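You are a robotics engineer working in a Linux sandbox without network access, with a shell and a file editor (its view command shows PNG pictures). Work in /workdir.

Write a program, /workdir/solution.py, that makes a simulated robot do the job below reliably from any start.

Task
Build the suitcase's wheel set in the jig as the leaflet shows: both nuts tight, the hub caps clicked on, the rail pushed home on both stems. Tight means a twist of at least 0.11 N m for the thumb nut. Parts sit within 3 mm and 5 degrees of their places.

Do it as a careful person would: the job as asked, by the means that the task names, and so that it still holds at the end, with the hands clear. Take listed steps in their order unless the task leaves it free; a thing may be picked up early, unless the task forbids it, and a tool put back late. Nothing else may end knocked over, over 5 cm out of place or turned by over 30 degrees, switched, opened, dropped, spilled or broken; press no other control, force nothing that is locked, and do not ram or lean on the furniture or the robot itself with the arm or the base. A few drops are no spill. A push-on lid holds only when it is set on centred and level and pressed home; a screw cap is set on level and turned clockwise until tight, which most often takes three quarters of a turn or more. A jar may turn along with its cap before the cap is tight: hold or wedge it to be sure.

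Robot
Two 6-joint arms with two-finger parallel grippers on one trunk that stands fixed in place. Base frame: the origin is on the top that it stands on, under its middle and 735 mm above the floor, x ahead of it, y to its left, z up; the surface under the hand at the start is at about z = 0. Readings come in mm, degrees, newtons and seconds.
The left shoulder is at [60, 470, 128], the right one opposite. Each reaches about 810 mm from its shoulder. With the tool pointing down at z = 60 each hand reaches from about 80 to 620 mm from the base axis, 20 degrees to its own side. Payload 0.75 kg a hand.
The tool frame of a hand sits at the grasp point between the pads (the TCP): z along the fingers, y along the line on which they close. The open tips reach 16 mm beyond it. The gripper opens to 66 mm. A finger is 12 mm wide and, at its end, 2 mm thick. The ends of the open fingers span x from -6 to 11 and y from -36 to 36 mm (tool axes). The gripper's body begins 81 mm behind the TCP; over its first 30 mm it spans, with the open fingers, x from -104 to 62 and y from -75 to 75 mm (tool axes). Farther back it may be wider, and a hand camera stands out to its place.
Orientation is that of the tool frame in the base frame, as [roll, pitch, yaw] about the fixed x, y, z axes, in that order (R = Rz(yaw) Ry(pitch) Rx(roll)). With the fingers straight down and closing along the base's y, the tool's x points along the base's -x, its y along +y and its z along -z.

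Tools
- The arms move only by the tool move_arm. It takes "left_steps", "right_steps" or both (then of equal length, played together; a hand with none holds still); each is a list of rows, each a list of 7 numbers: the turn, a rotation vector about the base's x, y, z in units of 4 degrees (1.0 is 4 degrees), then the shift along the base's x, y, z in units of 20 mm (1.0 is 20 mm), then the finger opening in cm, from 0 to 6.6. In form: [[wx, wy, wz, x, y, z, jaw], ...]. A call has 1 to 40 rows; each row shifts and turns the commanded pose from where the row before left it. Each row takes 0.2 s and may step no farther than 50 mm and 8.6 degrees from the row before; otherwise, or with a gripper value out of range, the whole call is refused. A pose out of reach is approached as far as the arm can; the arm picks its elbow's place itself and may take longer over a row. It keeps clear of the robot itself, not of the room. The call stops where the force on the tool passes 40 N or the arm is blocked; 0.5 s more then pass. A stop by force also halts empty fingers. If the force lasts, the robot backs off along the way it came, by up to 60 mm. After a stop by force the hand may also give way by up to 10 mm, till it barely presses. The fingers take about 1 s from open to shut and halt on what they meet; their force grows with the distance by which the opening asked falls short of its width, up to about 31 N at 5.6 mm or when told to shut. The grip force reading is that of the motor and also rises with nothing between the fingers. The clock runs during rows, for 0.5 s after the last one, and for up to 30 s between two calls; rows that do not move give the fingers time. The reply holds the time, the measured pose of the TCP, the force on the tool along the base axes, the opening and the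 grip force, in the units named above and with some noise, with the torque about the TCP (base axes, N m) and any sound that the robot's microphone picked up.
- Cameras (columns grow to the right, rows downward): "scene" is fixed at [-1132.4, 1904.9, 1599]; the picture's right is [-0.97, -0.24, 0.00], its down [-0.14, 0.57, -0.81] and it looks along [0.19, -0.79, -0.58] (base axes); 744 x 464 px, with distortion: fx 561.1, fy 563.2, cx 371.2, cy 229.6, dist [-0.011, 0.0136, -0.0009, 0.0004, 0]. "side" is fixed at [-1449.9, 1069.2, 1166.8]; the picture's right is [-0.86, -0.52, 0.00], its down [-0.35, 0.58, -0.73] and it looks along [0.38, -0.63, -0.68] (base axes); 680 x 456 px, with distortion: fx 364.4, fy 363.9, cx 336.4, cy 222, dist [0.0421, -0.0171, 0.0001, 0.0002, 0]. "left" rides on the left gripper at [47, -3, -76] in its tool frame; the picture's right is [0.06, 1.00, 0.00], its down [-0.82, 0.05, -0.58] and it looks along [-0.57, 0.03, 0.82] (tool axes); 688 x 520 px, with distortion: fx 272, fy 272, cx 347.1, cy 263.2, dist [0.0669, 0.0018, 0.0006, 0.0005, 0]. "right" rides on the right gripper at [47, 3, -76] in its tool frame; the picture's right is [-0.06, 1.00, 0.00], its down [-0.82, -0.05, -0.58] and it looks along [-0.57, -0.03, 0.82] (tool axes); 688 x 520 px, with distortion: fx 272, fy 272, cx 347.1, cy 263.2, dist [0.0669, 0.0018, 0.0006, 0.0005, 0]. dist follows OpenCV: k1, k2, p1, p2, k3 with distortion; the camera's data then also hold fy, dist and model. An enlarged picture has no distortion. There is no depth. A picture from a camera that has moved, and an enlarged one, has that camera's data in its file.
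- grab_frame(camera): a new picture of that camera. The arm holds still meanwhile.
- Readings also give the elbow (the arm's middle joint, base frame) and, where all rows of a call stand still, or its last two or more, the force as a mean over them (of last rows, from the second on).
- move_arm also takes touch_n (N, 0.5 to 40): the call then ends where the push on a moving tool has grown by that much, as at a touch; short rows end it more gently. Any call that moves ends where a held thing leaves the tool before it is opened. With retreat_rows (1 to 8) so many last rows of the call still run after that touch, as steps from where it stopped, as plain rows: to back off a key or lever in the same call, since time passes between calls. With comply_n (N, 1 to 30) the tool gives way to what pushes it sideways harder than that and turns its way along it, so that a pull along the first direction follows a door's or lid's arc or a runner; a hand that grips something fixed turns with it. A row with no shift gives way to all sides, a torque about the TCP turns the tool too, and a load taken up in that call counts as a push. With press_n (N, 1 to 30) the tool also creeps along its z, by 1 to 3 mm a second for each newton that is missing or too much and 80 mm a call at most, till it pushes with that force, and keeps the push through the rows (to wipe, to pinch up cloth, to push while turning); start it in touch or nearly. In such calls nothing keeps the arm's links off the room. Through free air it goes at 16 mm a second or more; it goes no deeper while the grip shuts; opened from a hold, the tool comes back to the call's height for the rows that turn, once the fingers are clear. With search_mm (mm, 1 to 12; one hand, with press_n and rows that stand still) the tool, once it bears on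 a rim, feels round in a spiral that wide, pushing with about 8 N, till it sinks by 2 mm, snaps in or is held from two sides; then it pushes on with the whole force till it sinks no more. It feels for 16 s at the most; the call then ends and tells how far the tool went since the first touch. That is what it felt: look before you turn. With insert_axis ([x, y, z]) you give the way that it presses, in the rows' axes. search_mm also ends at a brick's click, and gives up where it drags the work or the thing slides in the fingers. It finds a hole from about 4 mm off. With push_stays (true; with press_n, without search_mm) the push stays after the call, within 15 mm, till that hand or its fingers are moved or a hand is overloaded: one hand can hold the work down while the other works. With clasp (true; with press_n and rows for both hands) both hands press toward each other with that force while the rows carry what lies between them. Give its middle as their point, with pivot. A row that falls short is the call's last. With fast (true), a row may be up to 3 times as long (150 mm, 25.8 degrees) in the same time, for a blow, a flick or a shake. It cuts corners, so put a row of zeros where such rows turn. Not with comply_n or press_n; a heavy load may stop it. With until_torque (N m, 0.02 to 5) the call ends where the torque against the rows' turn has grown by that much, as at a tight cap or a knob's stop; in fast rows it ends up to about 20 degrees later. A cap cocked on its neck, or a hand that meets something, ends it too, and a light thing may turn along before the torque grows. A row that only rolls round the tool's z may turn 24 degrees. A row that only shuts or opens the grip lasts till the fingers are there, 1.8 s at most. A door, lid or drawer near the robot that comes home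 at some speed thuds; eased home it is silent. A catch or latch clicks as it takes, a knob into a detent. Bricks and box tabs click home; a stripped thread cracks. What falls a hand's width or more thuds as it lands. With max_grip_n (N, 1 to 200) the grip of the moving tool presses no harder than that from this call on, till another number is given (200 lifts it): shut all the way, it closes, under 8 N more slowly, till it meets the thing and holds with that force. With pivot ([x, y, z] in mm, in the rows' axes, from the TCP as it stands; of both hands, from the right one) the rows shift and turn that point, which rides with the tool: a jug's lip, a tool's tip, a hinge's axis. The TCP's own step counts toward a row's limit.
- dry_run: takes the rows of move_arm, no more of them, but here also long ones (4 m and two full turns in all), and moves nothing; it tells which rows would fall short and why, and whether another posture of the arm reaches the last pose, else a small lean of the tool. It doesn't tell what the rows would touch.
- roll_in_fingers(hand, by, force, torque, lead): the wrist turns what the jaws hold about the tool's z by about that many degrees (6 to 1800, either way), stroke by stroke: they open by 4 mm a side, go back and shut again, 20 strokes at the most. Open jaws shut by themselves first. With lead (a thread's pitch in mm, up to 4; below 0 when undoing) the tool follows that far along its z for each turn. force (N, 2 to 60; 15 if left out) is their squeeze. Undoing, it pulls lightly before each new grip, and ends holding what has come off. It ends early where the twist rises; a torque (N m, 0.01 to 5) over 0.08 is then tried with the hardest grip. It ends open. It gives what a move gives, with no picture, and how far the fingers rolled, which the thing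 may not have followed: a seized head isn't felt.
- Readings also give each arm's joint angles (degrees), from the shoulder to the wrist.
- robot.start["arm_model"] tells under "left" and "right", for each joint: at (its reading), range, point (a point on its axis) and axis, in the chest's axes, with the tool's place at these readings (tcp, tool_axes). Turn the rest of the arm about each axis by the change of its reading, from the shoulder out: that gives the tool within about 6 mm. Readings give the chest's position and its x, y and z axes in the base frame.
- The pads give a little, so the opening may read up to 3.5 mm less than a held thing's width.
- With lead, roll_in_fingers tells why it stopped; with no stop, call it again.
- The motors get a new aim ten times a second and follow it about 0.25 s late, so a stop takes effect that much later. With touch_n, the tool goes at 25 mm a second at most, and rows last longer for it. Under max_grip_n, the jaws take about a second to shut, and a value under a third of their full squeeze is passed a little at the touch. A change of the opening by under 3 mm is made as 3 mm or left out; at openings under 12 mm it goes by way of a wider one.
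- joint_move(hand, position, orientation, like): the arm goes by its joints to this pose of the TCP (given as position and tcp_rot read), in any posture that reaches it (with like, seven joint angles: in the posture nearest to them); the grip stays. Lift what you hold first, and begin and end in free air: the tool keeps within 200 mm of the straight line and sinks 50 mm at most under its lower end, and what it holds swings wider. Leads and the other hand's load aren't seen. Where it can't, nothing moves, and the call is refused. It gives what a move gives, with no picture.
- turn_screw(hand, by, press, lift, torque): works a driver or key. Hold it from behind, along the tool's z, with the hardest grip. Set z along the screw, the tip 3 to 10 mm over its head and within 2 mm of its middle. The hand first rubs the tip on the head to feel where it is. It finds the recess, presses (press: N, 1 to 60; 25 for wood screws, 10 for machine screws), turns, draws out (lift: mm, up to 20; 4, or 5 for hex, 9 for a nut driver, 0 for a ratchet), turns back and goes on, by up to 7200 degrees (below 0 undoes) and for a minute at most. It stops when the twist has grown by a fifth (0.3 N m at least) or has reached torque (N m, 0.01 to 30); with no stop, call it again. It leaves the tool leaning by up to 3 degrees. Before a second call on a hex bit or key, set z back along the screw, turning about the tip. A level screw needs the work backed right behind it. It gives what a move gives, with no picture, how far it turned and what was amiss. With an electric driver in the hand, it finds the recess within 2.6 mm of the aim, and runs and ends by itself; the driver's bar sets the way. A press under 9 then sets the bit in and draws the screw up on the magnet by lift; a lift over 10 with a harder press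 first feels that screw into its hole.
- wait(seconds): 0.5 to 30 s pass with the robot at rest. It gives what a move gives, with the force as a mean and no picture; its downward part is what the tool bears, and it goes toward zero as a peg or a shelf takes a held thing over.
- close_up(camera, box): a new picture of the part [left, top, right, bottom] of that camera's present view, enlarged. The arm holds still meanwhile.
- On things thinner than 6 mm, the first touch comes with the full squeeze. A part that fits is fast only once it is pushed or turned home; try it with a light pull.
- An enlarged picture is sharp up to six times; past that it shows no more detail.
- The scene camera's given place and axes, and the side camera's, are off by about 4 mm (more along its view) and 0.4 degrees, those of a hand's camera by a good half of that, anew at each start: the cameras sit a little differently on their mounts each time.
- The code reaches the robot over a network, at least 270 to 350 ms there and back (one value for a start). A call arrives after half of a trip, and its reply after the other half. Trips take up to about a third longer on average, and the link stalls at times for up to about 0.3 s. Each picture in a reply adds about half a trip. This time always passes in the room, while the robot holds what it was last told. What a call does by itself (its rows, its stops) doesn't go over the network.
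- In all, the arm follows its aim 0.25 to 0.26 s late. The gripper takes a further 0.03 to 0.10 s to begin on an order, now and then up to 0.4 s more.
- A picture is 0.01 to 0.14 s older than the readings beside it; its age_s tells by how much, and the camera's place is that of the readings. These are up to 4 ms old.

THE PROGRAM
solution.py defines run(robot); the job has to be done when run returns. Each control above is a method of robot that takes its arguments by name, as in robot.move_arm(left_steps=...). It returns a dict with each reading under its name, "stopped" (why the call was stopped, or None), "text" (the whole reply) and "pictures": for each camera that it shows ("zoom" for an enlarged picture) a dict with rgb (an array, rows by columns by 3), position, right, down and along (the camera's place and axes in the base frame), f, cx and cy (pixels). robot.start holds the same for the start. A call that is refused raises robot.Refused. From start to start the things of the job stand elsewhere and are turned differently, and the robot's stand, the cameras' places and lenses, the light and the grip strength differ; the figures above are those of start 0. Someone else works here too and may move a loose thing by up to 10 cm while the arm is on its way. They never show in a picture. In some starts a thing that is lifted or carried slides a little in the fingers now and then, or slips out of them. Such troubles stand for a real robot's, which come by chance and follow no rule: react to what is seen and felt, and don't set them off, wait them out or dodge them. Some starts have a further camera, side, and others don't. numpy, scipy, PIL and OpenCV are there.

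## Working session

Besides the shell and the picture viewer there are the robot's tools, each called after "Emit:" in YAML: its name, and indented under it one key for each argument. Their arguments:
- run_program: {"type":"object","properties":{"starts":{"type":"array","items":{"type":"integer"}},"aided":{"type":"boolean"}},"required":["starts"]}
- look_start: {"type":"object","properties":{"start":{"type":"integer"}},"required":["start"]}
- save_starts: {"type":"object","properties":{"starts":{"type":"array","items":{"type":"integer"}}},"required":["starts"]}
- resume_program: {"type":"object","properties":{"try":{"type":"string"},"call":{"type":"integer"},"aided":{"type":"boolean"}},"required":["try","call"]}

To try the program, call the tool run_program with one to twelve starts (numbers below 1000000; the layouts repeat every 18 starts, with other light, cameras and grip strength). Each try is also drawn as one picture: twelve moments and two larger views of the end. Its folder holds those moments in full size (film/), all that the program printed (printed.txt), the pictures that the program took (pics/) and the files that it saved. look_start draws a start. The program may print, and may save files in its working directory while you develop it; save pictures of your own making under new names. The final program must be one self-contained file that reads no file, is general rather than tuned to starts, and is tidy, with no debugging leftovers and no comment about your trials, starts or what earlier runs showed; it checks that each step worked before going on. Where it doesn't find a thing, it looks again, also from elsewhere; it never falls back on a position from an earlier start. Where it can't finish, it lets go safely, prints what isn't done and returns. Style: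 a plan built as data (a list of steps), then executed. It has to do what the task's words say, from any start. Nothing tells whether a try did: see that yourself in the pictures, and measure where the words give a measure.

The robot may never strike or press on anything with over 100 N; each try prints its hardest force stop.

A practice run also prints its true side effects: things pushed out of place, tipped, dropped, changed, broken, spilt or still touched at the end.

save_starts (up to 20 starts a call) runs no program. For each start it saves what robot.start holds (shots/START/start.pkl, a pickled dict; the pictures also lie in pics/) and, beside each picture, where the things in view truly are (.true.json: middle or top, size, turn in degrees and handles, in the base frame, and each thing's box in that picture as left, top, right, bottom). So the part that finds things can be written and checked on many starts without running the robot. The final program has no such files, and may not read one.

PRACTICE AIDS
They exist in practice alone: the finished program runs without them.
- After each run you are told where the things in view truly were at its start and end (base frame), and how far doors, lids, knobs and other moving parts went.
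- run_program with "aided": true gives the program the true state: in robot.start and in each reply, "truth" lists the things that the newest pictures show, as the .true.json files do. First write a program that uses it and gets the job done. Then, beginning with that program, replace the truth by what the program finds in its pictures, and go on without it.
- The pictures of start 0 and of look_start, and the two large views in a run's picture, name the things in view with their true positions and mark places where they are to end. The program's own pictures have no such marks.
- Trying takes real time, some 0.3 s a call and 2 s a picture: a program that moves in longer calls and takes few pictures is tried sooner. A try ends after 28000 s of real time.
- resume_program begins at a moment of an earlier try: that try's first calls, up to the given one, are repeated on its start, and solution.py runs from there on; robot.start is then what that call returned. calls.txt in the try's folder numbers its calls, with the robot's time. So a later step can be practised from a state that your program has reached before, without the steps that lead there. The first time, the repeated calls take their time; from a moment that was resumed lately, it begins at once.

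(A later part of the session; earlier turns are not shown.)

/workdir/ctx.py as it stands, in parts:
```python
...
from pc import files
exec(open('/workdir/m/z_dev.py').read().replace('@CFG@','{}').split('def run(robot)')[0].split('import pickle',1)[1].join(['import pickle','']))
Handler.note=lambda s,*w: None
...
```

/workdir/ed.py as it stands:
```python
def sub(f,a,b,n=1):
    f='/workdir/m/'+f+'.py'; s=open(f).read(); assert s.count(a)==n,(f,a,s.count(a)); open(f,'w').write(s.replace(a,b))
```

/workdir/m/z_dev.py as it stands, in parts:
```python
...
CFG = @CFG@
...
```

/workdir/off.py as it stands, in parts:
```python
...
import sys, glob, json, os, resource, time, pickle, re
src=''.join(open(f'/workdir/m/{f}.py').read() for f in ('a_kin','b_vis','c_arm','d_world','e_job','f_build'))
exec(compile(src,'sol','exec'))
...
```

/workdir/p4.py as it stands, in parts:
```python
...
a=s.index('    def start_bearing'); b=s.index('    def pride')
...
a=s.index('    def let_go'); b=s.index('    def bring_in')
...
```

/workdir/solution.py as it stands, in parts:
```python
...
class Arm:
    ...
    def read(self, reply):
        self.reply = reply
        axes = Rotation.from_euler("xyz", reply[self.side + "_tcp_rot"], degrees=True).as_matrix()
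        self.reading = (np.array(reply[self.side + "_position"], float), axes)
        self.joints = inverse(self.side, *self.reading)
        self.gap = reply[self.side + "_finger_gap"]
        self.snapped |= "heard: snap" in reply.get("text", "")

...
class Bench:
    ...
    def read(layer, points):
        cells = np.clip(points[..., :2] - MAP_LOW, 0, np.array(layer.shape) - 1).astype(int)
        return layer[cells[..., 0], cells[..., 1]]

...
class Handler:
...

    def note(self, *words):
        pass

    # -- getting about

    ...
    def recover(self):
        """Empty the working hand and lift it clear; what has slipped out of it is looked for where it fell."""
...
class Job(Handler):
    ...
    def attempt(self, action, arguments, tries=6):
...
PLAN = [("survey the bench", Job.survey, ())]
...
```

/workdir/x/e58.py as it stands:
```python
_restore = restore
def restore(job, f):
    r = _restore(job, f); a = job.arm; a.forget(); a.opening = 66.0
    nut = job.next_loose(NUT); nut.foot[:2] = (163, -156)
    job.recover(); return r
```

```bash
cd /workdir; cat runs/048_start58/log.txt | grep -v dry_run | cut -c1-170 | head -150
```

```text
== 16 thumb nut 2 (call 796, t 1479, cpu 1)
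797 grasp nut right 0.00 [71.84 0. 0. ]
  TILTED 799 nut[162,-157,5]z[0.0,9.0]t180
799 sight nut [ 165.38 -155.37 0. ] 2.46 -0.16 1.00
802 at grasp [-0.65 -0.56 -1.07 0.29 0.14 0.09]
803 gap 24.60 [-0.65 -0.76 -1.18 -0.01 0.05 0.12]
    truth nut[162,-157,5]z[0.0,9.0]t180
804 measure nut z 0.00 ([0.06 0.24 0. ] 0.00 -0.26 0.96 25.14)
    truth bearing[375,-95,53]z[46.0,59.0]t0 wheel[375,-95,52]z[46.0,58.0]t0 washer[375,-94,61]z[59.0,63.0]t0 bearing[375,-95,27]z[20.0,33.0]t0 wheel[376,-94,26]z[20.0,32.
  TILTED 807 nut[375,-97,102]z[97.0,106.0]t180
807 measure nut z 97.07 ([-0.18 0.08 0. ] 0.00 -0.28 0.71 23.21)
811 engaged [-0.24 0.3 0.04]
812 dipped [-0.5 -0.84 -4.74]
814 sunk 70.00 excess -6.76 off [-0.58 -1.16 0.18 -0.58 0.08] [-2. -1. 3.]
827 set down [ 443.23 -391.9 16.75 -13.52 -0. -0.01] -2.86
839 quarter [ 0.24 0.42 -1.71]
850 quarter [ 1.41 -0.32 2.33]
857 quarter [-0.25 0.47 -2.35]
866 quarter [ 0.15 -0.86 2.73]
870 SETBACK the nut was upside down
873 grasp nut right 0.00 [11.72 0. 0. ]
875 sight nut [ 441.86 -390.58 0. ] 1.83 -0.15 1.00
879 at grasp [-0.54 0.18 -0.7 -0.32 0.21 -0.08]
880 gap 24.30 [-0.74 0.08 -1.01 -0.32 0.19 0.02]
    truth nut[437,-394,5]z[0.0,9.0]t0
881 measure nut z 0.00 ([0.24 0.26 0. ] -0.00 -0.24 0.85 25.36)
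    truth bearing[375,-95,53]z[46.0,59.0]t0 wheel[375,-94,52]z[46.0,58.0]t0 washer[374,-94,61]z[59.0,63.0]t0 bearing[375,-95,27]z[20.0,33.0]t0 wheel[375,-94,26]z[20.0,32.
884 measure nut z 95.62 ([-0.11 -0.22 0. ] -0.00 -0.30 0.77 24.21)
892 engaged [1.28 0.51 1.82]
893 dipped [ 0.08 -0.45 -2.94]
895 sunk 70.00 excess 0.59 off [ 0.21 0.49 0.09 0.15 -0.26] [-1. -1. 12.]
907 stroke [ -0.31 -0.04 -1.27 -309.15 -0.17 0.16] 24.30 0.04
912 stroke [ -1.22 0.56 -0.67 -309.26 -0.05 0.25] 24.60 0.07
917 stroke [ -1.02 0.56 -0.75 -309.45 0.03 0.13] 24.60 0.04
922 stroke [ -0.61 -0.35 -1.05 -310.05 0.01 0.05] 24.00 0.03
927 stroke [ -1.22 -0.05 -0.84 -309.85 0.11 0.03] 24.30 0.04
944 stroke [ 0.31 0.46 -0.97 -310.06 -0.1 0.48] 24.60 0.05
  #949 move_arm: stopped in row 8 (right hand): the torque grew by the amount asked; the commanded pose is now the measured one
949 stroke [ -0.1 -0.33 -0.59 -55.64 -0.3 0.44] 24.30 -0.02
953 creep [0.13 0.19 0.2 0.26]
    truth bearing[375,-94,53]z[46.0,59.0]t0 wheel[375,-94,52]z[46.0,58.0]t0 washer[375,-94,61]z[59.0,63.0]t0 bearing[375,-94,27]z[20.0,33.0]t0 wheel[376,-94,26]z[20.0,32.
958 measure nut z 63.50 ([-0.95 0.19 0. ] -0.00 -0.28 0.79 38.97)
    truth bearing[375,-94,53]z[46.0,59.0]t0 wheel[375,-94,52]z[46.0,58.0]t0 washer[375,-94,61]z[59.0,63.0]t0 bearing[375,-94,27]z[20.0,33.0]t0 wheel[376,-94,26]z[20.0,32.
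960 measure nut z 63.50 ([-0.75 0.09 0. ] -0.00 -0.24 0.73 27.77)
960 inspect nut [-0.73 0.04 0.51] -0.00
== 17 hub cap 1 (call 961, t 1834, cpu 5)
962 grasp cap right 0.00 [10.65 0. 0. ]
966 sight cap [ 274.8 -430.38 0. ] 0.91 -0.23 0.90
972 at grasp [ 0.08 -0.92 0.81 0.04 0.24 -0.7 ]
973 gap 30.60 [-0.12 -0.92 0.4 0.04 0.22 -0.6 ]
    truth
974 measure cap z -0.00 ([-0.4 -0.03 0. ] 0.00 0.10 0.60 4.92)
    truth bearing[375,-244,53]z[46.0,59.0]t0 wheel[375,-244,52]z[46.0,58.0]t0 leg[343,-251,40]z[33.0,46.0]t0 bearing[375,-244,27]z[20.0,33.0]t0 wheel[376,-244,26]z[20.0,3
978 measure cap z 93.11 ([-0.39 -0.42 0. ] -0.00 0.14 0.56 13.56)
984 engaged [1.13 0.24 0.97]
985 dipped [ 0.58 0.04 -2.37]
987 sunk 65.00 excess 1.46 off [ 0.58 0.05 -0.12 0.12 -0.47] [ 1. 0. 10.]
1001 pressed 10 [ 1.64 0.47 -0.04 -0.15 0.7 -0.4 ] [-4. -2. 15.]
  #1003 move_arm: heard: snap
1004 pressed 17 [ 1.23 0.67 -1.07 -0.25 0.5 -0.31] [-1. 1. 27.]
== 18 hub cap 2 (call 1007, t 1907, cpu 5)
1007 grasp cap right 0.00 [83.42 0. 0. ]
1011 sight cap [ 88.07 -225.54 0. ] 0.12 -0.24 0.85
1019 at grasp [ 0.5 -1.02 -1.03 0.38 -0.41 -0.4 ]
1020 gap 30.60 [ 0.5 -1.12 -1.13 0.37 -0.41 -0.4 ]
    truth
1021 measure cap z 0.01 ([-0.28 -0.63 0. ] -0.00 0.10 0.54 6.47)
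    truth bearing[375,-94,53]z[46.0,59.0]t0 wheel[375,-94,52]z[46.0,58.0]t0 washer[375,-94,61]z[59.0,63.0]t0 bearing[375,-94,27]z[20.0,33.0]t0 wheel[376,-94,26]z[20.0,32.
1025 measure cap z 92.30 ([ 0.07 -0.17 0. ] -0.00 0.17 0.54 12.09)
1029 engaged [-0.3 -0.96 0.42]
1030 dipped [-0.62 -0.98 -0.78]
1031 stirred [-1.63 -0.68 -5.53]
1033 sunk 65.00 excess 1.16 off [-0.21 0.82 0.08 0.36 0.15] [-4. -3. 10.]
1048 pressed 10 [-0.58 -0.15 -0.15 0.08 -0.02 -0.5 ] [-0. -1. 16.]
  #1050 move_arm: heard: snap
1051 pressed 17 [-0.29 -0.25 -1.18 0.08 -0.32 -0.41] [-6. -7. 23.]
== 19 rail behind the stems (call 1054, t 1989, cpu 6)
1054 grasp rail right 0.05 [88. 0. 0.]
1058 sight rail [ 223.61 -202.14 0. ] 4.13 0.00 1.00
1058 rail ([ 222.01 -202.89 43. ] 89.37 -0.23 0.82 11.26)
1058 rail ([ 222.01 -202.89 43. ] 89.37 -0.23 0.82 11.14)
1065 at grasp [ 0.33 -0.58 -1.16 0.2 -0.1 -0.28]
1066 gap 21.30 [ 0.24 -0.49 -1.36 0.19 -0.1 -0.19]
== 20 rail home (call 1079, t 2029, cpu 6)
1079 grasp rail right 0.08 [90.65 0. 0. ]
1082 sight rail [ 281.63 -179.89 18. ] 3.64 0.00 1.00
1082 rail ([ 280.78 -178.06 61. ] 90.86 -0.44 0.91 15.03)
1082 rail ([ 280.78 -178.06 61. ] 90.86 -0.44 0.91 15.05)
1090 at grasp [ 1.48 -0.23 0.47 0.1 0.13 -0.62]
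1091 gap 21.30 [ 1. -0.14 -0.04 -0. 0.11 -0.42]
1092 push 33.00 [-33.64 -0.05 0.11] [90.34 0.17 0.18] [-5. -5. -0.]
1093 push 28.00 [-28.41 -0.53 0.14] [90.54 0.26 0.26] [-5. -6. 0.]
1094 push 16.00 [-17.65 0.15 0.06] [90.45 0.15 0.32] [-6. -6. -2.]
1095 pushed [-0.58 -0.35 0.24] [90.53 -0.35 1.63] [-21. -14. 9.]
1103 rail ([ 316.23 -178.32 61. ] 90.32 -0.38 0.72 14.93)
1103 rail ([ 316.23 -178.32 61. ] 90.32 -0.38 0.72 14.93)
1103 rail ends (-0.81 -0.67) [-0.74 -0.48 0. ]
DONE
```

```bash
cd /workdir; mkdir -p m_bak4; cp m/*.py m_bak4/; python - <<'E'
from ed import sub
sub('f_build','''    def attempt(self, action, arguments, tries=6):
        for count in range(tries):
            try:
                if count:
                    self.recover()
                return action(self, *arguments)
            except (Setback, self.robot.Refused) as setback:
                self.note("SETBACK", setback)
                trouble = setback
''','''    def attempt(self, name, action, arguments, tries=6):
        """Do a step of the plan; after a setback, clear up and begin it again."""
        for count in range(tries):
            try:
                if count:
                    self.recover()
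                return action(self, *arguments)
            except (Setback, self.robot.Refused, np.linalg.LinAlgError) as setback:
                self.note("SETBACK", setback)
                print(f"Setback in '{name}': {setback}.")
                trouble = setback
''')
sub('f_build','''    for done, (_, action, arguments) in enumerate(PLAN):
        try:
            job.attempt(action, arguments)''','''    for done, step in enumerate(PLAN):
        try:
            job.attempt(*step)''')
sub('f_build','''{', '.join(step[0] for step in PLAN[done:])}''','''{', '.join(name for name, *_ in PLAN[done:])}''')
sub('z_dev','''job.attempt(action, arguments) if hasattr(job, 'attempt') else action(job, *arguments)''','''job.attempt(name, action, arguments)''')
E
cat > mk.py <<'E'
import sys, re
s=''.join(open(f'm/{f}.py').read() for f in ('a_kin','b_vis','c_arm','d_world','e_job','f_build'))
if 'final' in sys.argv:
    s=s.replace('    def note(self, *words):\n        pass\n\n','')
    s=re.sub(r'(?m)^ +self\.note\(.*\)\n','',s)
    assert 'note(' not in s
else:
    cfg={k:(int(v) if v.isdigit() else v) for k,v in (a.split('=') for a in sys.argv[1:])}
    s+=open('m/z_dev.py').read().replace('@CFG@',repr(cfg))
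    if 'exp' in cfg: s+='\n'+open(cfg['exp']).read()
open('solution.py','w').write(s); compile(s,'solution.py','exec')
E
python mk.py final; wc solution.py; python -m pyflakes solution.py 2>&1 | head; python -c "import solution"; awk 'length>140' solution.py | wc -l
```

```text
 1600  9852 80954 solution.py
python3.13: No module named pyflakes
3
```

Emit:
run_program:
  starts: [200,201,202,203,204,205,206,207,208,209,210,211]
  aided: false

```text
start 200: the program ran to its end; ended at 1098 s after 566 calls; force stops 0; side effects: none; picture: runs/049_start200/film.png
truly, at the start (base frame, mm): wheel axle middle [394.0, -454.0, 31.0], turned -56.0 degrees; suitcase wheel middle [138.0, -64.0, 6.0], turned 48.0 degrees; wheel bearing middle [268.0, -16.0, 7.0], turned 168.0 degrees; suitcase wheel middle [274.0, 43.0, 6.0], turned -167.0 degrees; castor leg middle [421.0, 46.0, 7.0], turned -14.0 degrees; wheel washer middle [480.0, -405.0, 20.0], turned -80.0 degrees; wheel axle middle [345.0, -462.0, 31.0], turned 5.0 degrees; wheel bearing middle [267.0, -360.0, 7.0], turned -165.0 degrees; suitcase wheel middle [455.0, 157.0, 6.0], turned 66.0 degrees; wheel bearing middle [453.0, -109.0, 7.0], turned 166.0 degrees; suitcase wheel middle [299.0, 138.0, 6.0], turned -70.0 degrees; castor leg middle [144.0, 156.0, 7.0], turned 99.0 degrees; wheel washer middle [491.0, -466.0, 20.0], turned -80.0 degrees; castor rail middle [212.0, -192.0, 22.0], turned -89.0 degrees; hub cap middle [217.0, -480.0, 6.0], turned 137.0 degrees; thumb nut middle [461.0, -322.0, 5.0], turned 3.0 degrees
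truly, at the end (base frame, mm): wheel axle middle [375.0, -94.0, 43.0], turned -30.0 degrees; suitcase wheel middle [375.0, -244.0, 26.0], turned -31.0 degrees; suitcase wheel middle [375.0, -95.0, 26.0], turned 127.0 degrees; castor leg middle [248.0, 38.0, 18.0], turned -58.0 degrees; wheel washer middle [480.0, -405.0, 20.0], turned -80.0 degrees; wheel axle middle [375.0, -244.0, 43.0], turned 30.0 degrees; wheel bearing middle [374.0, -245.0, 27.0], turned 167.0 degrees; suitcase wheel middle [455.0, 157.0, 6.0], turned 66.0 degrees; wheel bearing middle [453.0, -109.0, 7.0], turned 166.0 degrees; suitcase wheel middle [299.0, 138.0, 6.0], turned -70.0 degrees; castor leg middle [342.0, -250.0, 40.0], turned -91.0 degrees; wheel washer middle [491.0, -466.0, 20.0], turned -80.0 degrees; castor rail middle [212.0, -192.0, 22.0], turned -89.0 degrees; hub cap middle [217.0, -480.0, 6.0], turned 137.0 degrees; thumb nut middle [461.0, -322.0, 5.0], turned 3.0 degrees; hub cap middle [129.0, -197.0, 6.0], turned -111.0 degrees
Setback in 'leg 2': the right arm stopped short: stopped in row 7 (right hand): the held thing left the tool; the commanded pose is now the measured one.
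Stopped: the leg cannot be found. Not done: leg 2, upper bearing 1, upper wheel 1, upper bearing 2, upper wheel 2, washer 1, washer 2, thumb nut 1, thumb nut 2, hub cap 1, hub cap 2, rail behind the stems, rail home.

start 201: the program ran to its end; ended at 1206 s after 727 calls; force stops 0; side effects: none; picture: runs/049_start201/film.png
truly, at the start (base frame, mm): wheel axle middle [485.0, -297.0, 31.0], turned 120.0 degrees; suitcase wheel middle [358.0, 8.0, 6.0], turned -4.0 degrees; wheel bearing middle [498.0, -209.0, 7.0], turned -138.0 degrees; suitcase wheel middle [536.0, 167.0, 6.0], turned 93.0 degrees; castor leg middle [375.0, 81.0, 7.0], turned -80.0 degrees; wheel washer middle [405.0, -389.0, 20.0], turned -90.0 degrees; wheel axle middle [304.0, -465.0, 31.0], turned 78.0 degrees; wheel bearing middle [187.0, -170.0, 7.0], turned -170.0 degrees; suitcase wheel middle [268.0, 106.0, 6.0], turned 145.0 degrees; wheel bearing middle [394.0, -319.0, 7.0], turned -46.0 degrees; suitcase wheel middle [122.0, 72.0, 6.0], turned -100.0 degrees; castor leg middle [488.0, 86.0, 7.0], turned 65.0 degrees; wheel washer middle [405.0, -451.0, 20.0], turned -90.0 degrees; castor rail middle [130.0, -114.0, 22.0], turned 90.0 degrees; thumb nut middle [523.0, -494.0, 5.0], turned 64.0 degrees; hub cap middle [228.0, -410.0, 6.0], turned 86.0 degrees
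truly, at the end (base frame, mm): wheel axle middle [375.0, -94.0, 43.0], turned 90.0 degrees; wheel bearing middle [188.0, -185.0, 11.0], turned 104.0 degrees; suitcase wheel middle [375.0, -94.0, 26.0], turned -63.0 degrees; wheel bearing middle [498.0, -209.0, 7.0], turned -138.0 degrees; suitcase wheel middle [536.0, 167.0, 6.0], turned 93.0 degrees; castor leg middle [342.0, -251.0, 40.0], turned -90.0 degrees; wheel washer middle [405.0, -389.0, 20.0], turned -90.0 degrees; wheel axle middle [375.0, -244.0, 43.0], turned 90.0 degrees; wheel bearing middle [375.0, -244.0, 27.0], turned 132.0 degrees; suitcase wheel middle [243.0, 35.0, 6.0], turned 145.0 degrees; wheel bearing middle [375.0, -94.0, 27.0], turned -135.0 degrees; suitcase wheel middle [375.0, -244.0, 26.0], turned 178.0 degrees; castor leg middle [342.0, -101.0, 40.0], turned -90.0 degrees; wheel washer middle [405.0, -451.0, 20.0], turned -90.0 degrees; castor rail middle [129.0, -113.0, 22.0], turned 89.0 degrees; thumb nut middle [523.0, -494.0, 5.0], turned 64.0 degrees
Setback in 'upper bearing 1': the right arm stopped short: stopped in row 6 (right hand): the held thing left the tool; the commanded pose is now the measured one.
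Setback in 'upper bearing 1': the right arm stopped short: stopped in row 6 (right hand): the held thing left the tool; the commanded pose is now the measured one.
Stopped: the bearing cannot be found. Not done: upper bearing 1, upper wheel 1, upper bearing 2, upper wheel 2, washer 1, washer 2, thumb nut 1, thumb nut 2, hub cap 1, hub cap 2, rail behind the stems, rail home.

start 202: the program ran to its end; ended at 2088 s after 1089 calls; force stops 0; side effects: none; picture: runs/049_start202/film.png
truly, at the start (base frame, mm): wheel axle middle [268.0, -382.0, 31.0], turned -85.0 degrees; wheel bearing middle [379.0, 113.0, 7.0], turned 12.0 degrees; suitcase wheel middle [451.0, -120.0, 6.0], turned -79.0 degrees; wheel bearing middle [514.0, 128.0, 7.0], turned 179.0 degrees; suitcase wheel middle [268.0, 152.0, 6.0], turned -154.0 degrees; castor leg middle [402.0, 12.0, 7.0], turned 40.0 degrees; wheel washer middle [370.0, -427.0, 20.0], turned -91.0 degrees; wheel axle middle [431.0, -408.0, 31.0], turned -146.0 degrees; wheel bearing middle [119.0, -163.0, 7.0], turned -85.0 degrees; suitcase wheel middle [162.0, -29.0, 6.0], turned -7.0 degrees; wheel bearing middle [457.0, -264.0, 7.0], turned -43.0 degrees; suitcase wheel middle [246.0, -3.0, 6.0], turned -94.0 degrees; castor leg middle [400.0, 163.0, 7.0], turned 93.0 degrees; wheel washer middle [368.0, -489.0, 20.0], turned -91.0 degrees; castor rail middle [218.0, -203.0, 22.0], turned -91.0 degrees; thumb nut middle [172.0, -125.0, 5.0], turned -159.0 degrees
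truly, at the end (base frame, mm): wheel axle middle [375.0, -244.0, 43.0], turned -92.0 degrees; suitcase wheel middle [375.0, -244.0, 52.0], turned -91.0 degrees; wheel bearing middle [375.0, -94.0, 53.0], turned 73.0 degrees; suitcase wheel middle [376.0, -94.0, 52.0], turned 123.0 degrees; castor leg middle [343.0, -250.0, 40.0], turned -90.0 degrees; wheel washer middle [375.0, -94.0, 61.0], turned 179.0 degrees; wheel axle middle [375.0, -94.0, 43.0], turned -153.0 degrees; suitcase wheel middle [375.0, -244.0, 26.0], turned -91.0 degrees; suitcase wheel middle [375.0, -94.0, 26.0], turned -168.0 degrees; castor leg middle [343.0, -100.0, 40.0], turned -91.0 degrees; wheel washer middle [376.0, -244.0, 61.0], turned -177.0 degrees; castor rail middle [313.0, -181.0, 40.0], turned -90.0 degrees; thumb nut middle [375.0, -94.0, 68.0], turned -44.0 degrees; hub cap middle [375.0, -94.0, 71.0], turned -169.0 degrees; hub cap middle [375.0, -244.0, 71.0], turned 10.0 degrees; washer rest middle [367.0, -458.0, 13.0], turned -92.0 degrees
Setback in 'leg 1': the right arm stopped short: stopped in row 6 (right hand): the held thing left the tool; the commanded pose is now the measured one.
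Setback in 'upper bearing 2': the bearing is not in the fingers.
Setback in 'upper wheel 2': the wheel has tilted in the fingers.
The wheel set is built.

start 203: the program ran to its end; ended at 1793 s after 966 calls; force stops 0; side effects: none; picture: runs/049_start203/film.png
truly, at the start (base frame, mm): wheel axle middle [271.0, -344.0, 31.0], turned -99.0 degrees; suitcase wheel middle [173.0, 75.0, 6.0], turned -44.0 degrees; wheel bearing middle [483.0, -184.0, 7.0], turned 155.0 degrees; suitcase wheel middle [106.0, -77.0, 6.0], turned -39.0 degrees; castor leg middle [472.0, -9.0, 7.0], turned 69.0 degrees; wheel washer middle [356.0, -433.0, 20.0], turned -82.0 degrees; wheel axle middle [463.0, -236.0, 31.0], turned -62.0 degrees; wheel bearing middle [331.0, -351.0, 7.0], turned 135.0 degrees; suitcase wheel middle [489.0, -109.0, 6.0], turned -89.0 degrees; wheel bearing middle [219.0, -306.0, 7.0], turned -42.0 degrees; suitcase wheel middle [270.0, 136.0, 6.0], turned 139.0 degrees; castor leg middle [350.0, 8.0, 7.0], turned 118.0 degrees; wheel washer middle [365.0, -494.0, 20.0], turned -82.0 degrees; castor rail middle [201.0, -174.0, 22.0], turned -77.0 degrees; thumb nut middle [464.0, -347.0, 5.0], turned -102.0 degrees; hub cap middle [100.0, -217.0, 6.0], turned -120.0 degrees
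truly, at the end (base frame, mm): wheel axle middle [375.0, -244.0, 43.0], turned -152.0 degrees; wheel bearing middle [375.0, -94.0, 53.0], turned -7.0 degrees; suitcase wheel middle [375.0, -94.0, 26.0], turned -130.0 degrees; suitcase wheel middle [375.0, -244.0, 26.0], turned -126.0 degrees; castor leg middle [343.0, -100.0, 40.0], turned -91.0 degrees; wheel washer middle [375.0, -244.0, 61.0], turned -178.0 degrees; wheel axle middle [375.0, -94.0, 43.0], turned -93.0 degrees; wheel bearing middle [375.0, -94.0, 27.0], turned 94.0 degrees; suitcase wheel middle [376.0, -244.0, 52.0], turned -130.0 degrees; suitcase wheel middle [375.0, -94.0, 52.0], turned 58.0 degrees; castor leg middle [343.0, -250.0, 40.0], turned -91.0 degrees; wheel washer middle [375.0, -94.0, 61.0], turned -175.0 degrees; castor rail middle [313.0, -180.0, 40.0], turned -90.0 degrees; thumb nut middle [375.0, -94.0, 68.0], turned 17.0 degrees; hub cap middle [375.0, -94.0, 71.0], turned 162.0 degrees; thumb nut middle [375.0, -244.0, 68.0], turned -82.0 degrees
Setback in 'thumb nut 2': the nut is not in the fingers.
The wheel set is built.

start 204: the program ran to its end; ended at 1947 s after 1042 calls; force stops 0; side effects: none; picture: runs/049_start204/film.png
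truly, at the start (base frame, mm): wheel axle middle [63.0, -264.0, 31.0], turned -180.0 degrees; wheel bearing middle [448.0, -79.0, 7.0], turned 153.0 degrees; suitcase wheel middle [291.0, 7.0, 6.0], turned -15.0 degrees; wheel bearing middle [221.0, -271.0, 7.0], turned -72.0 degrees; suitcase wheel middle [207.0, 20.0, 6.0], turned -116.0 degrees; castor leg middle [398.0, 65.0, 7.0], turned -89.0 degrees; wheel washer middle [483.0, -366.0, 20.0], turned -108.0 degrees; wheel axle middle [212.0, -445.0, 31.0], turned -12.0 degrees; wheel bearing middle [287.0, 76.0, 7.0], turned -85.0 degrees; suitcase wheel middle [536.0, 55.0, 6.0], turned 179.0 degrees; wheel bearing middle [492.0, -169.0, 7.0], turned 152.0 degrees; suitcase wheel middle [224.0, 158.0, 6.0], turned 161.0 degrees; castor leg middle [414.0, 142.0, 7.0], turned -65.0 degrees; wheel washer middle [464.0, -425.0, 20.0], turned -108.0 degrees; castor rail middle [121.0, -139.0, 22.0], turned -97.0 degrees; thumb nut middle [337.0, -469.0, 5.0], turned -87.0 degrees
truly, at the end (base frame, mm): wheel axle middle [375.0, -94.0, 43.0], turned 90.0 degrees; wheel bearing middle [375.0, -244.0, 53.0], turned 133.0 degrees; suitcase wheel middle [375.0, -93.0, 26.0], turned -85.0 degrees; wheel bearing middle [376.0, -244.0, 27.0], turned -138.0 degrees; suitcase wheel middle [376.0, -244.0, 26.0], turned 165.0 degrees; castor leg middle [343.0, -250.0, 40.0], turned -91.0 degrees; wheel washer middle [376.0, -94.0, 61.0], turned -163.0 degrees; wheel axle middle [375.0, -244.0, 43.0], turned -32.0 degrees; wheel bearing middle [376.0, -94.0, 53.0], turned -171.0 degrees; suitcase wheel middle [376.0, -94.0, 52.0], turned 81.0 degrees; wheel bearing middle [376.0, -94.0, 27.0], turned 122.0 degrees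; suitcase wheel middle [376.0, -244.0, 52.0], turned 76.0 degrees; castor leg middle [343.0, -100.0, 40.0], turned -91.0 degrees; wheel washer middle [376.0, -244.0, 61.0], turned -174.0 degrees; castor rail middle [312.0, -180.0, 40.0], turned -90.0 degrees; thumb nut middle [375.0, -244.0, 68.0], turned 50.0 degrees
The wheel set is built.

start 205: the program ran to its end; ended at 2055 s after 1133 calls; force stops 0; side effects: none; picture: runs/049_start205/film.png
truly, at the start (base frame, mm): wheel axle middle [242.0, -445.0, 31.0], turned -58.0 degrees; wheel bearing middle [560.0, 121.0, 7.0], turned -71.0 degrees; suitcase wheel middle [247.0, 14.0, 6.0], turned -91.0 degrees; suitcase wheel middle [177.0, 103.0, 6.0], turned -46.0 degrees; castor leg middle [365.0, 4.0, 7.0], turned -100.0 degrees; wheel washer middle [492.0, -309.0, 20.0], turned -90.0 degrees; wheel axle middle [193.0, -497.0, 31.0], turned 108.0 degrees; wheel bearing middle [465.0, -244.0, 7.0], turned 149.0 degrees; suitcase wheel middle [114.0, -40.0, 6.0], turned 76.0 degrees; wheel bearing middle [329.0, -335.0, 7.0], turned 25.0 degrees; suitcase wheel middle [272.0, 154.0, 6.0], turned -59.0 degrees; castor leg middle [432.0, 134.0, 7.0], turned -14.0 degrees; wheel washer middle [492.0, -371.0, 20.0], turned -90.0 degrees; castor rail middle [212.0, -135.0, 22.0], turned -96.0 degrees; thumb nut middle [275.0, -358.0, 5.0], turned -115.0 degrees; hub cap middle [101.0, -172.0, 6.0], turned -77.0 degrees
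truly, at the end (base frame, mm): wheel bearing middle [376.0, -94.0, 53.0], turned 164.0 degrees; suitcase wheel middle [376.0, -93.0, 26.0], turned -165.0 degrees; suitcase wheel middle [376.0, -244.0, 52.0], turned -124.0 degrees; castor leg middle [343.0, -250.0, 40.0], turned -91.0 degrees; wheel washer middle [376.0, -94.0, 61.0], turned 178.0 degrees; suitcase wheel middle [376.0, -244.0, 26.0], turned -3.0 degrees; suitcase wheel middle [376.0, -94.0, 52.0], turned -142.0 degrees; castor leg middle [343.0, -100.0, 40.0], turned -91.0 degrees; castor rail middle [312.0, -180.0, 40.0], turned -90.0 degrees; thumb nut middle [375.0, -94.0, 68.0], turned 8.0 degrees; hub cap middle [375.0, -244.0, 71.0], turned -158.0 degrees; hub cap middle [375.0, -94.0, 71.0], turned 145.0 degrees; fan stand middle [330.0, 495.0, 91.0], turned -90.0 degrees; domed guard middle [290.0, 300.0, 24.0], turned -94.0 degrees; washer rest middle [491.0, -340.0, 13.0], turned -90.0 degrees; rotor nut middle [417.0, 380.0, 9.0], turned -90.0 degrees
Setback in 'leg 1': the right arm stopped short: stopped in row 7 (right hand): the held thing left the tool; the commanded pose is now the measured one.
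Setback in 'leg 2': the left arm stopped short: stopped in row 6 (left hand): the held thing left the tool; the commanded pose is now the measured one.
The wheel set is built.

start 206: the program ran to its end; ended at 1947 s after 1051 calls; force stops 0; side effects: none; picture: runs/049_start206/film.png
truly, at the start (base frame, mm): wheel axle middle [313.0, -315.0, 31.0], turned 115.0 degrees; wheel bearing middle [511.0, 119.0, 7.0], turned 144.0 degrees; suitcase wheel middle [342.0, 6.0, 6.0], turned 21.0 degrees; wheel bearing middle [465.0, -124.0, 7.0], turned 56.0 degrees; suitcase wheel middle [220.0, -8.0, 6.0], turned -138.0 degrees; castor leg middle [455.0, 50.0, 7.0], turned -64.0 degrees; wheel washer middle [369.0, -416.0, 20.0], turned -70.0 degrees; wheel axle middle [458.0, -250.0, 31.0], turned 174.0 degrees; wheel bearing middle [459.0, -180.0, 7.0], turned 81.0 degrees; suitcase wheel middle [196.0, -99.0, 6.0], turned 112.0 degrees; wheel bearing middle [240.0, -214.0, 7.0], turned 174.0 degrees; suitcase wheel middle [263.0, 96.0, 6.0], turned 132.0 degrees; castor leg middle [473.0, 182.0, 7.0], turned -97.0 degrees; wheel washer middle [390.0, -474.0, 20.0], turned -70.0 degrees; castor rail middle [155.0, -259.0, 22.0], turned 99.0 degrees; thumb nut middle [102.0, -34.0, 5.0], turned 94.0 degrees
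truly, at the end (base frame, mm): wheel axle middle [375.0, -244.0, 43.0], turned 28.0 degrees; wheel bearing middle [376.0, -94.0, 53.0], turned 34.0 degrees; suitcase wheel middle [375.0, -243.0, 52.0], turned -36.0 degrees; wheel bearing middle [375.0, -244.0, 53.0], turned 22.0 degrees; suitcase wheel middle [376.0, -94.0, 26.0], turned 147.0 degrees; castor leg middle [343.0, -250.0, 40.0], turned -91.0 degrees; wheel washer middle [375.0, -244.0, 61.0], turned 180.0 degrees; wheel axle middle [375.0, -94.0, 43.0], turned 149.0 degrees; wheel bearing middle [376.0, -94.0, 27.0], turned 41.0 degrees; suitcase wheel middle [376.0, -244.0, 26.0], turned 36.0 degrees; wheel bearing middle [375.0, -244.0, 27.0], turned 160.0 degrees; suitcase wheel middle [376.0, -94.0, 52.0], turned 61.0 degrees; castor leg middle [343.0, -100.0, 40.0], turned -91.0 degrees; wheel washer middle [376.0, -94.0, 61.0], turned -175.0 degrees; castor rail middle [312.0, -180.0, 40.0], turned 90.0 degrees; thumb nut middle [375.0, -94.0, 68.0], turned 129.0 degrees
Setback in 'upper bearing 1': the bearing is not in the fingers.
The wheel set is built.

start 207: the program ran to its end; ended at 2083 s after 1124 calls; force stops 0; side effects: none; picture: runs/049_start207/film.png
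truly, at the start (base frame, mm): wheel axle middle [483.0, -127.0, 31.0], turned 74.0 degrees; wheel bearing middle [511.0, -281.0, 7.0], turned -80.0 degrees; suitcase wheel middle [350.0, 0.0, 6.0], turned -104.0 degrees; wheel bearing middle [431.0, 22.0, 7.0], turned 177.0 degrees; suitcase wheel middle [249.0, 104.0, 6.0], turned 85.0 degrees; castor leg middle [417.0, 94.0, 7.0], turned 68.0 degrees; wheel washer middle [310.0, -458.0, 20.0], turned -104.0 degrees; wheel axle middle [436.0, -462.0, 31.0], turned 93.0 degrees; wheel bearing middle [279.0, -60.0, 7.0], turned -110.0 degrees; suitcase wheel middle [53.0, -188.0, 6.0], turned -160.0 degrees; wheel bearing middle [466.0, -62.0, 7.0], turned 19.0 degrees; suitcase wheel middle [185.0, -39.0, 6.0], turned 76.0 degrees; castor leg middle [547.0, 88.0, 7.0], turned -60.0 degrees; wheel washer middle [295.0, -518.0, 20.0], turned -104.0 degrees; castor rail middle [145.0, -314.0, 22.0], turned 147.0 degrees; thumb nut middle [377.0, -521.0, 5.0], turned 78.0 degrees
truly, at the end (base frame, mm): wheel axle middle [375.0, -144.0, 43.0], turned 27.0 degrees; wheel bearing middle [375.0, -144.0, 27.0], turned -77.0 degrees; suitcase wheel middle [375.0, -294.0, 53.0], turned 162.0 degrees; wheel bearing middle [375.0, -144.0, 53.0], turned 122.0 degrees; suitcase wheel middle [376.0, -144.0, 52.0], turned 11.0 degrees; castor leg middle [343.0, -300.0, 40.0], turned -91.0 degrees; wheel washer middle [375.0, -144.0, 61.0], turned -177.0 degrees; wheel axle middle [375.0, -294.0, 43.0], turned 88.0 degrees; wheel bearing middle [375.0, -294.0, 27.0], turned -175.0 degrees; suitcase wheel middle [376.0, -294.0, 26.0], turned 105.0 degrees; wheel bearing middle [375.0, -294.0, 53.0], turned -61.0 degrees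; suitcase wheel middle [376.0, -144.0, 26.0], turned -11.0 degrees; castor leg middle [343.0, -150.0, 40.0], turned -91.0 degrees; wheel washer middle [375.0, -294.0, 62.0], turned -54.0 degrees; castor rail middle [313.0, -230.0, 40.0], turned 90.0 degrees; thumb nut middle [375.0, -294.0, 68.0], turned -132.0 degrees
Setback in 'hub cap 1': the right arm stopped short: stopped in row 4 (right hand): the arm was blocked (arm near the robot's body); the commanded pose is now the measured one.
The wheel set is built.

start 208: the program ran to its end; ended at 1065 s after 570 calls; force stops 0; side effects: none; picture: runs/049_start208/film.png
truly, at the start (base frame, mm): wheel axle middle [222.0, -358.0, 31.0], turned -36.0 degrees; wheel bearing middle [250.0, 50.0, 7.0], turned 28.0 degrees; suitcase wheel middle [51.0, -179.0, 6.0], turned 111.0 degrees; suitcase wheel middle [567.0, 81.0, 6.0], turned -108.0 degrees; castor leg middle [458.0, -199.0, 7.0], turned -19.0 degrees; wheel washer middle [304.0, -419.0, 20.0], turned -74.0 degrees; wheel axle middle [476.0, -455.0, 31.0], turned 164.0 degrees; suitcase wheel middle [116.0, 46.0, 6.0], turned 100.0 degrees; wheel bearing middle [21.0, -302.0, 7.0], turned -58.0 degrees; suitcase wheel middle [306.0, 143.0, 6.0], turned 179.0 degrees; castor leg middle [425.0, 3.0, 7.0], turned -129.0 degrees; wheel washer middle [321.0, -479.0, 20.0], turned -74.0 degrees; castor rail middle [225.0, -142.0, 22.0], turned -90.0 degrees; hub cap middle [541.0, -488.0, 6.0], turned -94.0 degrees; thumb nut middle [415.0, -379.0, 5.0], turned -81.0 degrees; hub cap middle [187.0, -488.0, 6.0], turned 167.0 degrees
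truly, at the end (base frame, mm): wheel axle middle [375.0, -244.0, 43.0], turned -90.0 degrees; wheel bearing middle [250.0, 50.0, 7.0], turned 28.0 degrees; suitcase wheel middle [376.0, -245.0, 26.0], turned 17.0 degrees; wheel bearing middle [120.0, -99.0, 7.0], turned -84.0 degrees; suitcase wheel middle [567.0, 81.0, 6.0], turned -108.0 degrees; castor leg middle [458.0, -199.0, 7.0], turned -19.0 degrees; wheel washer middle [304.0, -419.0, 20.0], turned -74.0 degrees; wheel axle middle [374.0, -94.0, 42.0], turned -151.0 degrees; wheel bearing middle [377.0, -94.0, 24.0], turned 98.0 degrees; suitcase wheel middle [377.0, -94.0, 26.0], turned 77.0 degrees; wheel bearing middle [376.0, -244.0, 28.0], turned -163.0 degrees; suitcase wheel middle [306.0, 143.0, 6.0], turned 179.0 degrees; castor leg middle [425.0, 3.0, 7.0], turned -129.0 degrees; wheel washer middle [321.0, -479.0, 20.0], turned -74.0 degrees; castor rail middle [225.0, -142.0, 22.0], turned -90.0 degrees; thumb nut middle [167.0, -51.0, 5.0], turned 29.0 degrees
Setback in 'lower wheel 2': the right arm stopped short: stopped in row 4 (right hand): the held thing left the tool; the commanded pose is now the measured one.
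Setback in 'lower wheel 2': the wheel is not in its place.
Setback in 'lower wheel 2': the wheel is not in its place.
Setback in 'lower wheel 2': the wheel is not in its place.
Setback in 'lower wheel 2': the wheel is not in its place.
Setback in 'lower wheel 2': the wheel is not in its place.
Stopped: the wheel is not in its place. Not done: lower wheel 2, leg 1, leg 2, upper bearing 1, upper wheel 1, upper bearing 2, upper wheel 2, washer 1, washer 2, thumb nut 1, thumb nut 2, hub cap 1, hub cap 2, rail behind the stems, rail home.

start 209: the program ran to its end; ended at 1992 s after 1103 calls; force stops 0; side effects: none; picture: runs/049_start209/film.png
truly, at the start (base frame, mm): wheel axle middle [506.0, -192.0, 31.0], turned -71.0 degrees; wheel bearing middle [240.0, 160.0, 7.0], turned 147.0 degrees; suitcase wheel middle [176.0, -95.0, 6.0], turned -82.0 degrees; wheel bearing middle [225.0, 31.0, 7.0], turned 10.0 degrees; suitcase wheel middle [110.0, 14.0, 6.0], turned 117.0 degrees; castor leg middle [434.0, -8.0, 7.0], turned -81.0 degrees; wheel washer middle [379.0, -436.0, 20.0], turned -94.0 degrees; wheel axle middle [488.0, -432.0, 31.0], turned 156.0 degrees; wheel bearing middle [468.0, -281.0, 7.0], turned 64.0 degrees; suitcase wheel middle [493.0, 76.0, 6.0], turned 177.0 degrees; wheel bearing middle [291.0, -497.0, 7.0], turned -138.0 degrees; suitcase wheel middle [474.0, 173.0, 6.0], turned -129.0 degrees; castor leg middle [347.0, 75.0, 7.0], turned -50.0 degrees; wheel washer middle [375.0, -498.0, 20.0], turned -94.0 degrees; castor rail middle [79.0, -209.0, 22.0], turned -115.0 degrees; thumb nut middle [196.0, -413.0, 5.0], turned 131.0 degrees
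truly, at the end (base frame, mm): wheel axle middle [375.0, -94.0, 43.0], turned -92.0 degrees; wheel bearing middle [376.0, -94.0, 53.0], turned 46.0 degrees; suitcase wheel middle [376.0, -244.0, 26.0], turned -161.0 degrees; wheel bearing middle [376.0, -244.0, 53.0], turned -73.0 degrees; suitcase wheel middle [376.0, -94.0, 27.0], turned -135.0 degrees; castor leg middle [343.0, -250.0, 40.0], turned -91.0 degrees; wheel washer middle [376.0, -94.0, 61.0], turned -14.0 degrees; wheel axle middle [375.0, -244.0, 43.0], turned 148.0 degrees; wheel bearing middle [376.0, -94.0, 27.0], turned -123.0 degrees; suitcase wheel middle [376.0, -244.0, 52.0], turned 67.0 degrees; wheel bearing middle [375.0, -244.0, 27.0], turned 126.0 degrees; suitcase wheel middle [376.0, -94.0, 52.0], turned 126.0 degrees; castor leg middle [343.0, -100.0, 40.0], turned -91.0 degrees; wheel washer middle [375.0, -244.0, 61.0], turned -171.0 degrees; castor rail middle [313.0, -180.0, 40.0], turned -90.0 degrees; thumb nut middle [375.0, -244.0, 68.0], turned -116.0 degrees
Setback in 'lower wheel 2': the right arm stopped short: stopped in row 8 (right hand): the held thing left the tool; the commanded pose is now the measured one.
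Setback in 'lower wheel 2': the right arm stopped short: stopped in row 1 (right hand): the held thing left the tool; the commanded pose is now the measured one.
Setback in 'leg 2': the leg is not in the fingers.
The wheel set is built.

start 210: the program ran to its end; ended at 2020 s after 1059 calls; force stops 0; side effects: none; picture: runs/049_start210/film.png
truly, at the start (base frame, mm): wheel axle middle [476.0, -231.0, 31.0], turned -69.0 degrees; wheel bearing middle [225.0, -73.0, 7.0], turned -149.0 degrees; suitcase wheel middle [222.0, 69.0, 6.0], turned -177.0 degrees; wheel bearing middle [469.0, -298.0, 7.0], turned -109.0 degrees; suitcase wheel middle [294.0, 152.0, 6.0], turned 99.0 degrees; castor leg middle [439.0, -6.0, 7.0], turned -89.0 degrees; wheel washer middle [316.0, -410.0, 20.0], turned -84.0 degrees; wheel axle middle [419.0, -342.0, 31.0], turned -11.0 degrees; wheel bearing middle [364.0, 47.0, 7.0], turned -12.0 degrees; suitcase wheel middle [588.0, 124.0, 6.0], turned 87.0 degrees; wheel bearing middle [331.0, -337.0, 7.0], turned -24.0 degrees; suitcase wheel middle [100.0, 8.0, 6.0], turned -99.0 degrees; castor leg middle [433.0, 147.0, 7.0], turned -73.0 degrees; wheel washer middle [323.0, -472.0, 20.0], turned -84.0 degrees; castor rail middle [201.0, -210.0, 22.0], turned 79.0 degrees; thumb nut middle [98.0, -68.0, 5.0], turned -19.0 degrees
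truly, at the end (base frame, mm): wheel axle middle [375.0, -94.0, 43.0], turned -93.0 degrees; wheel bearing middle [376.0, -94.0, 27.0], turned 163.0 degrees; suitcase wheel middle [375.0, -94.0, 26.0], turned 103.0 degrees; wheel bearing middle [375.0, -244.0, 53.0], turned -136.0 degrees; suitcase wheel middle [376.0, -243.0, 52.0], turned 13.0 degrees; castor leg middle [343.0, -250.0, 40.0], turned -91.0 degrees; wheel washer middle [376.0, -94.0, 61.0], turned -165.0 degrees; wheel axle middle [375.0, -244.0, 43.0], turned -33.0 degrees; wheel bearing middle [376.0, -94.0, 53.0], turned -106.0 degrees; suitcase wheel middle [376.0, -94.0, 52.0], turned -12.0 degrees; wheel bearing middle [376.0, -244.0, 27.0], turned -35.0 degrees; suitcase wheel middle [376.0, -244.0, 26.0], turned -130.0 degrees; castor leg middle [343.0, -100.0, 40.0], turned -91.0 degrees; wheel washer middle [375.0, -244.0, 61.0], turned -175.0 degrees; castor rail middle [313.0, -180.0, 40.0], turned 90.0 degrees; thumb nut middle [375.0, -94.0, 68.0], turned 37.0 degrees
The wheel set is built.

start 211: the program ran to its end; ended at 1854 s after 1027 calls; force stops 0; side effects: none; picture: runs/049_start211/film.png
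truly, at the start (base frame, mm): wheel axle middle [321.0, -410.0, 31.0], turned -94.0 degrees; wheel bearing middle [487.0, -179.0, 7.0], turned -33.0 degrees; suitcase wheel middle [225.0, 101.0, 6.0], turned 15.0 degrees; suitcase wheel middle [205.0, -9.0, 6.0], turned 106.0 degrees; castor leg middle [386.0, 6.0, 7.0], turned -90.0 degrees; wheel washer middle [382.0, -386.0, 20.0], turned -91.0 degrees; wheel axle middle [112.0, -176.0, 31.0], turned -12.0 degrees; wheel bearing middle [501.0, -378.0, 7.0], turned 32.0 degrees; suitcase wheel middle [480.0, 80.0, 6.0], turned 47.0 degrees; wheel bearing middle [291.0, -17.0, 7.0], turned 56.0 degrees; suitcase wheel middle [476.0, -97.0, 6.0], turned 152.0 degrees; castor leg middle [584.0, 103.0, 7.0], turned 38.0 degrees; wheel washer middle [381.0, -448.0, 20.0], turned -91.0 degrees; castor rail middle [222.0, -167.0, 22.0], turned -86.0 degrees; thumb nut middle [124.0, -238.0, 5.0], turned 14.0 degrees; hub cap middle [454.0, -518.0, 6.0], turned -155.0 degrees
truly, at the end (base frame, mm): suitcase wheel middle [376.0, -244.0, 52.0], turned -59.0 degrees; suitcase wheel middle [376.0, -244.0, 26.0], turned 26.0 degrees; castor leg middle [343.0, -250.0, 40.0], turned -91.0 degrees; wheel washer middle [375.0, -94.0, 61.0], turned -16.0 degrees; wheel axle middle [375.0, -94.0, 43.0], turned -93.0 degrees; suitcase wheel middle [375.0, -94.0, 52.0], turned -49.0 degrees; suitcase wheel middle [376.0, -94.0, 26.0], turned 102.0 degrees; castor leg middle [343.0, -100.0, 40.0], turned -91.0 degrees; castor rail middle [312.0, -180.0, 40.0], turned -90.0 degrees; thumb nut middle [375.0, -94.0, 68.0], turned 85.0 degrees; hub cap middle [375.0, -94.0, 71.0], turned -98.0 degrees; washer rest middle [380.0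, -417.0, 13.0], turned -92.0 degrees; domed guard middle [290.0, 300.0, 24.0], turned -94.0 degrees; fan stand middle [330.0, 495.0, 91.0], turned -90.0 degrees; guard nut middle [487.0, 370.0, 6.0], turned -90.0 degrees; desk fan leaflet middle [634.0, 435.0, 133.0], turned -90.0 degrees
Setback in 'leg 2': the leg is not in the fingers.
The wheel set is built.
```

```bash
cd /workdir; cp solution.py final_v1.py; ls runs/049_start200 runs/049_start200/film; ls runs/049_start200/pics | tail -5; head -3 runs/049_start200/calls.txt; for s in 200 201 208; do echo == $s; grep -n -v -E "s (move_arm|grab_frame|close_up|dry_run|joint_move)$" runs/049_start$s/calls.txt | cut -c1-150 | tail -8; done
```

```text
runs/049_start200:
calls.txt
film
film.png
pics
printed.txt
solution.py

runs/049_start200/film:
00_0s.png
01_41s.png
02_91s.png
03_114s.png
04_192s.png
05_272s.png
06_375s.png
07_514s.png
08_708s.png
09_831s.png
10_974s.png
11_1098s.png
612_right.png
615_right.json
615_right.png
618_right.json
618_right.png
1 1.3 s joint_move
2 2.5 s joint_move
3 4.7 s move_arm
== 200
== 201
== 208
```

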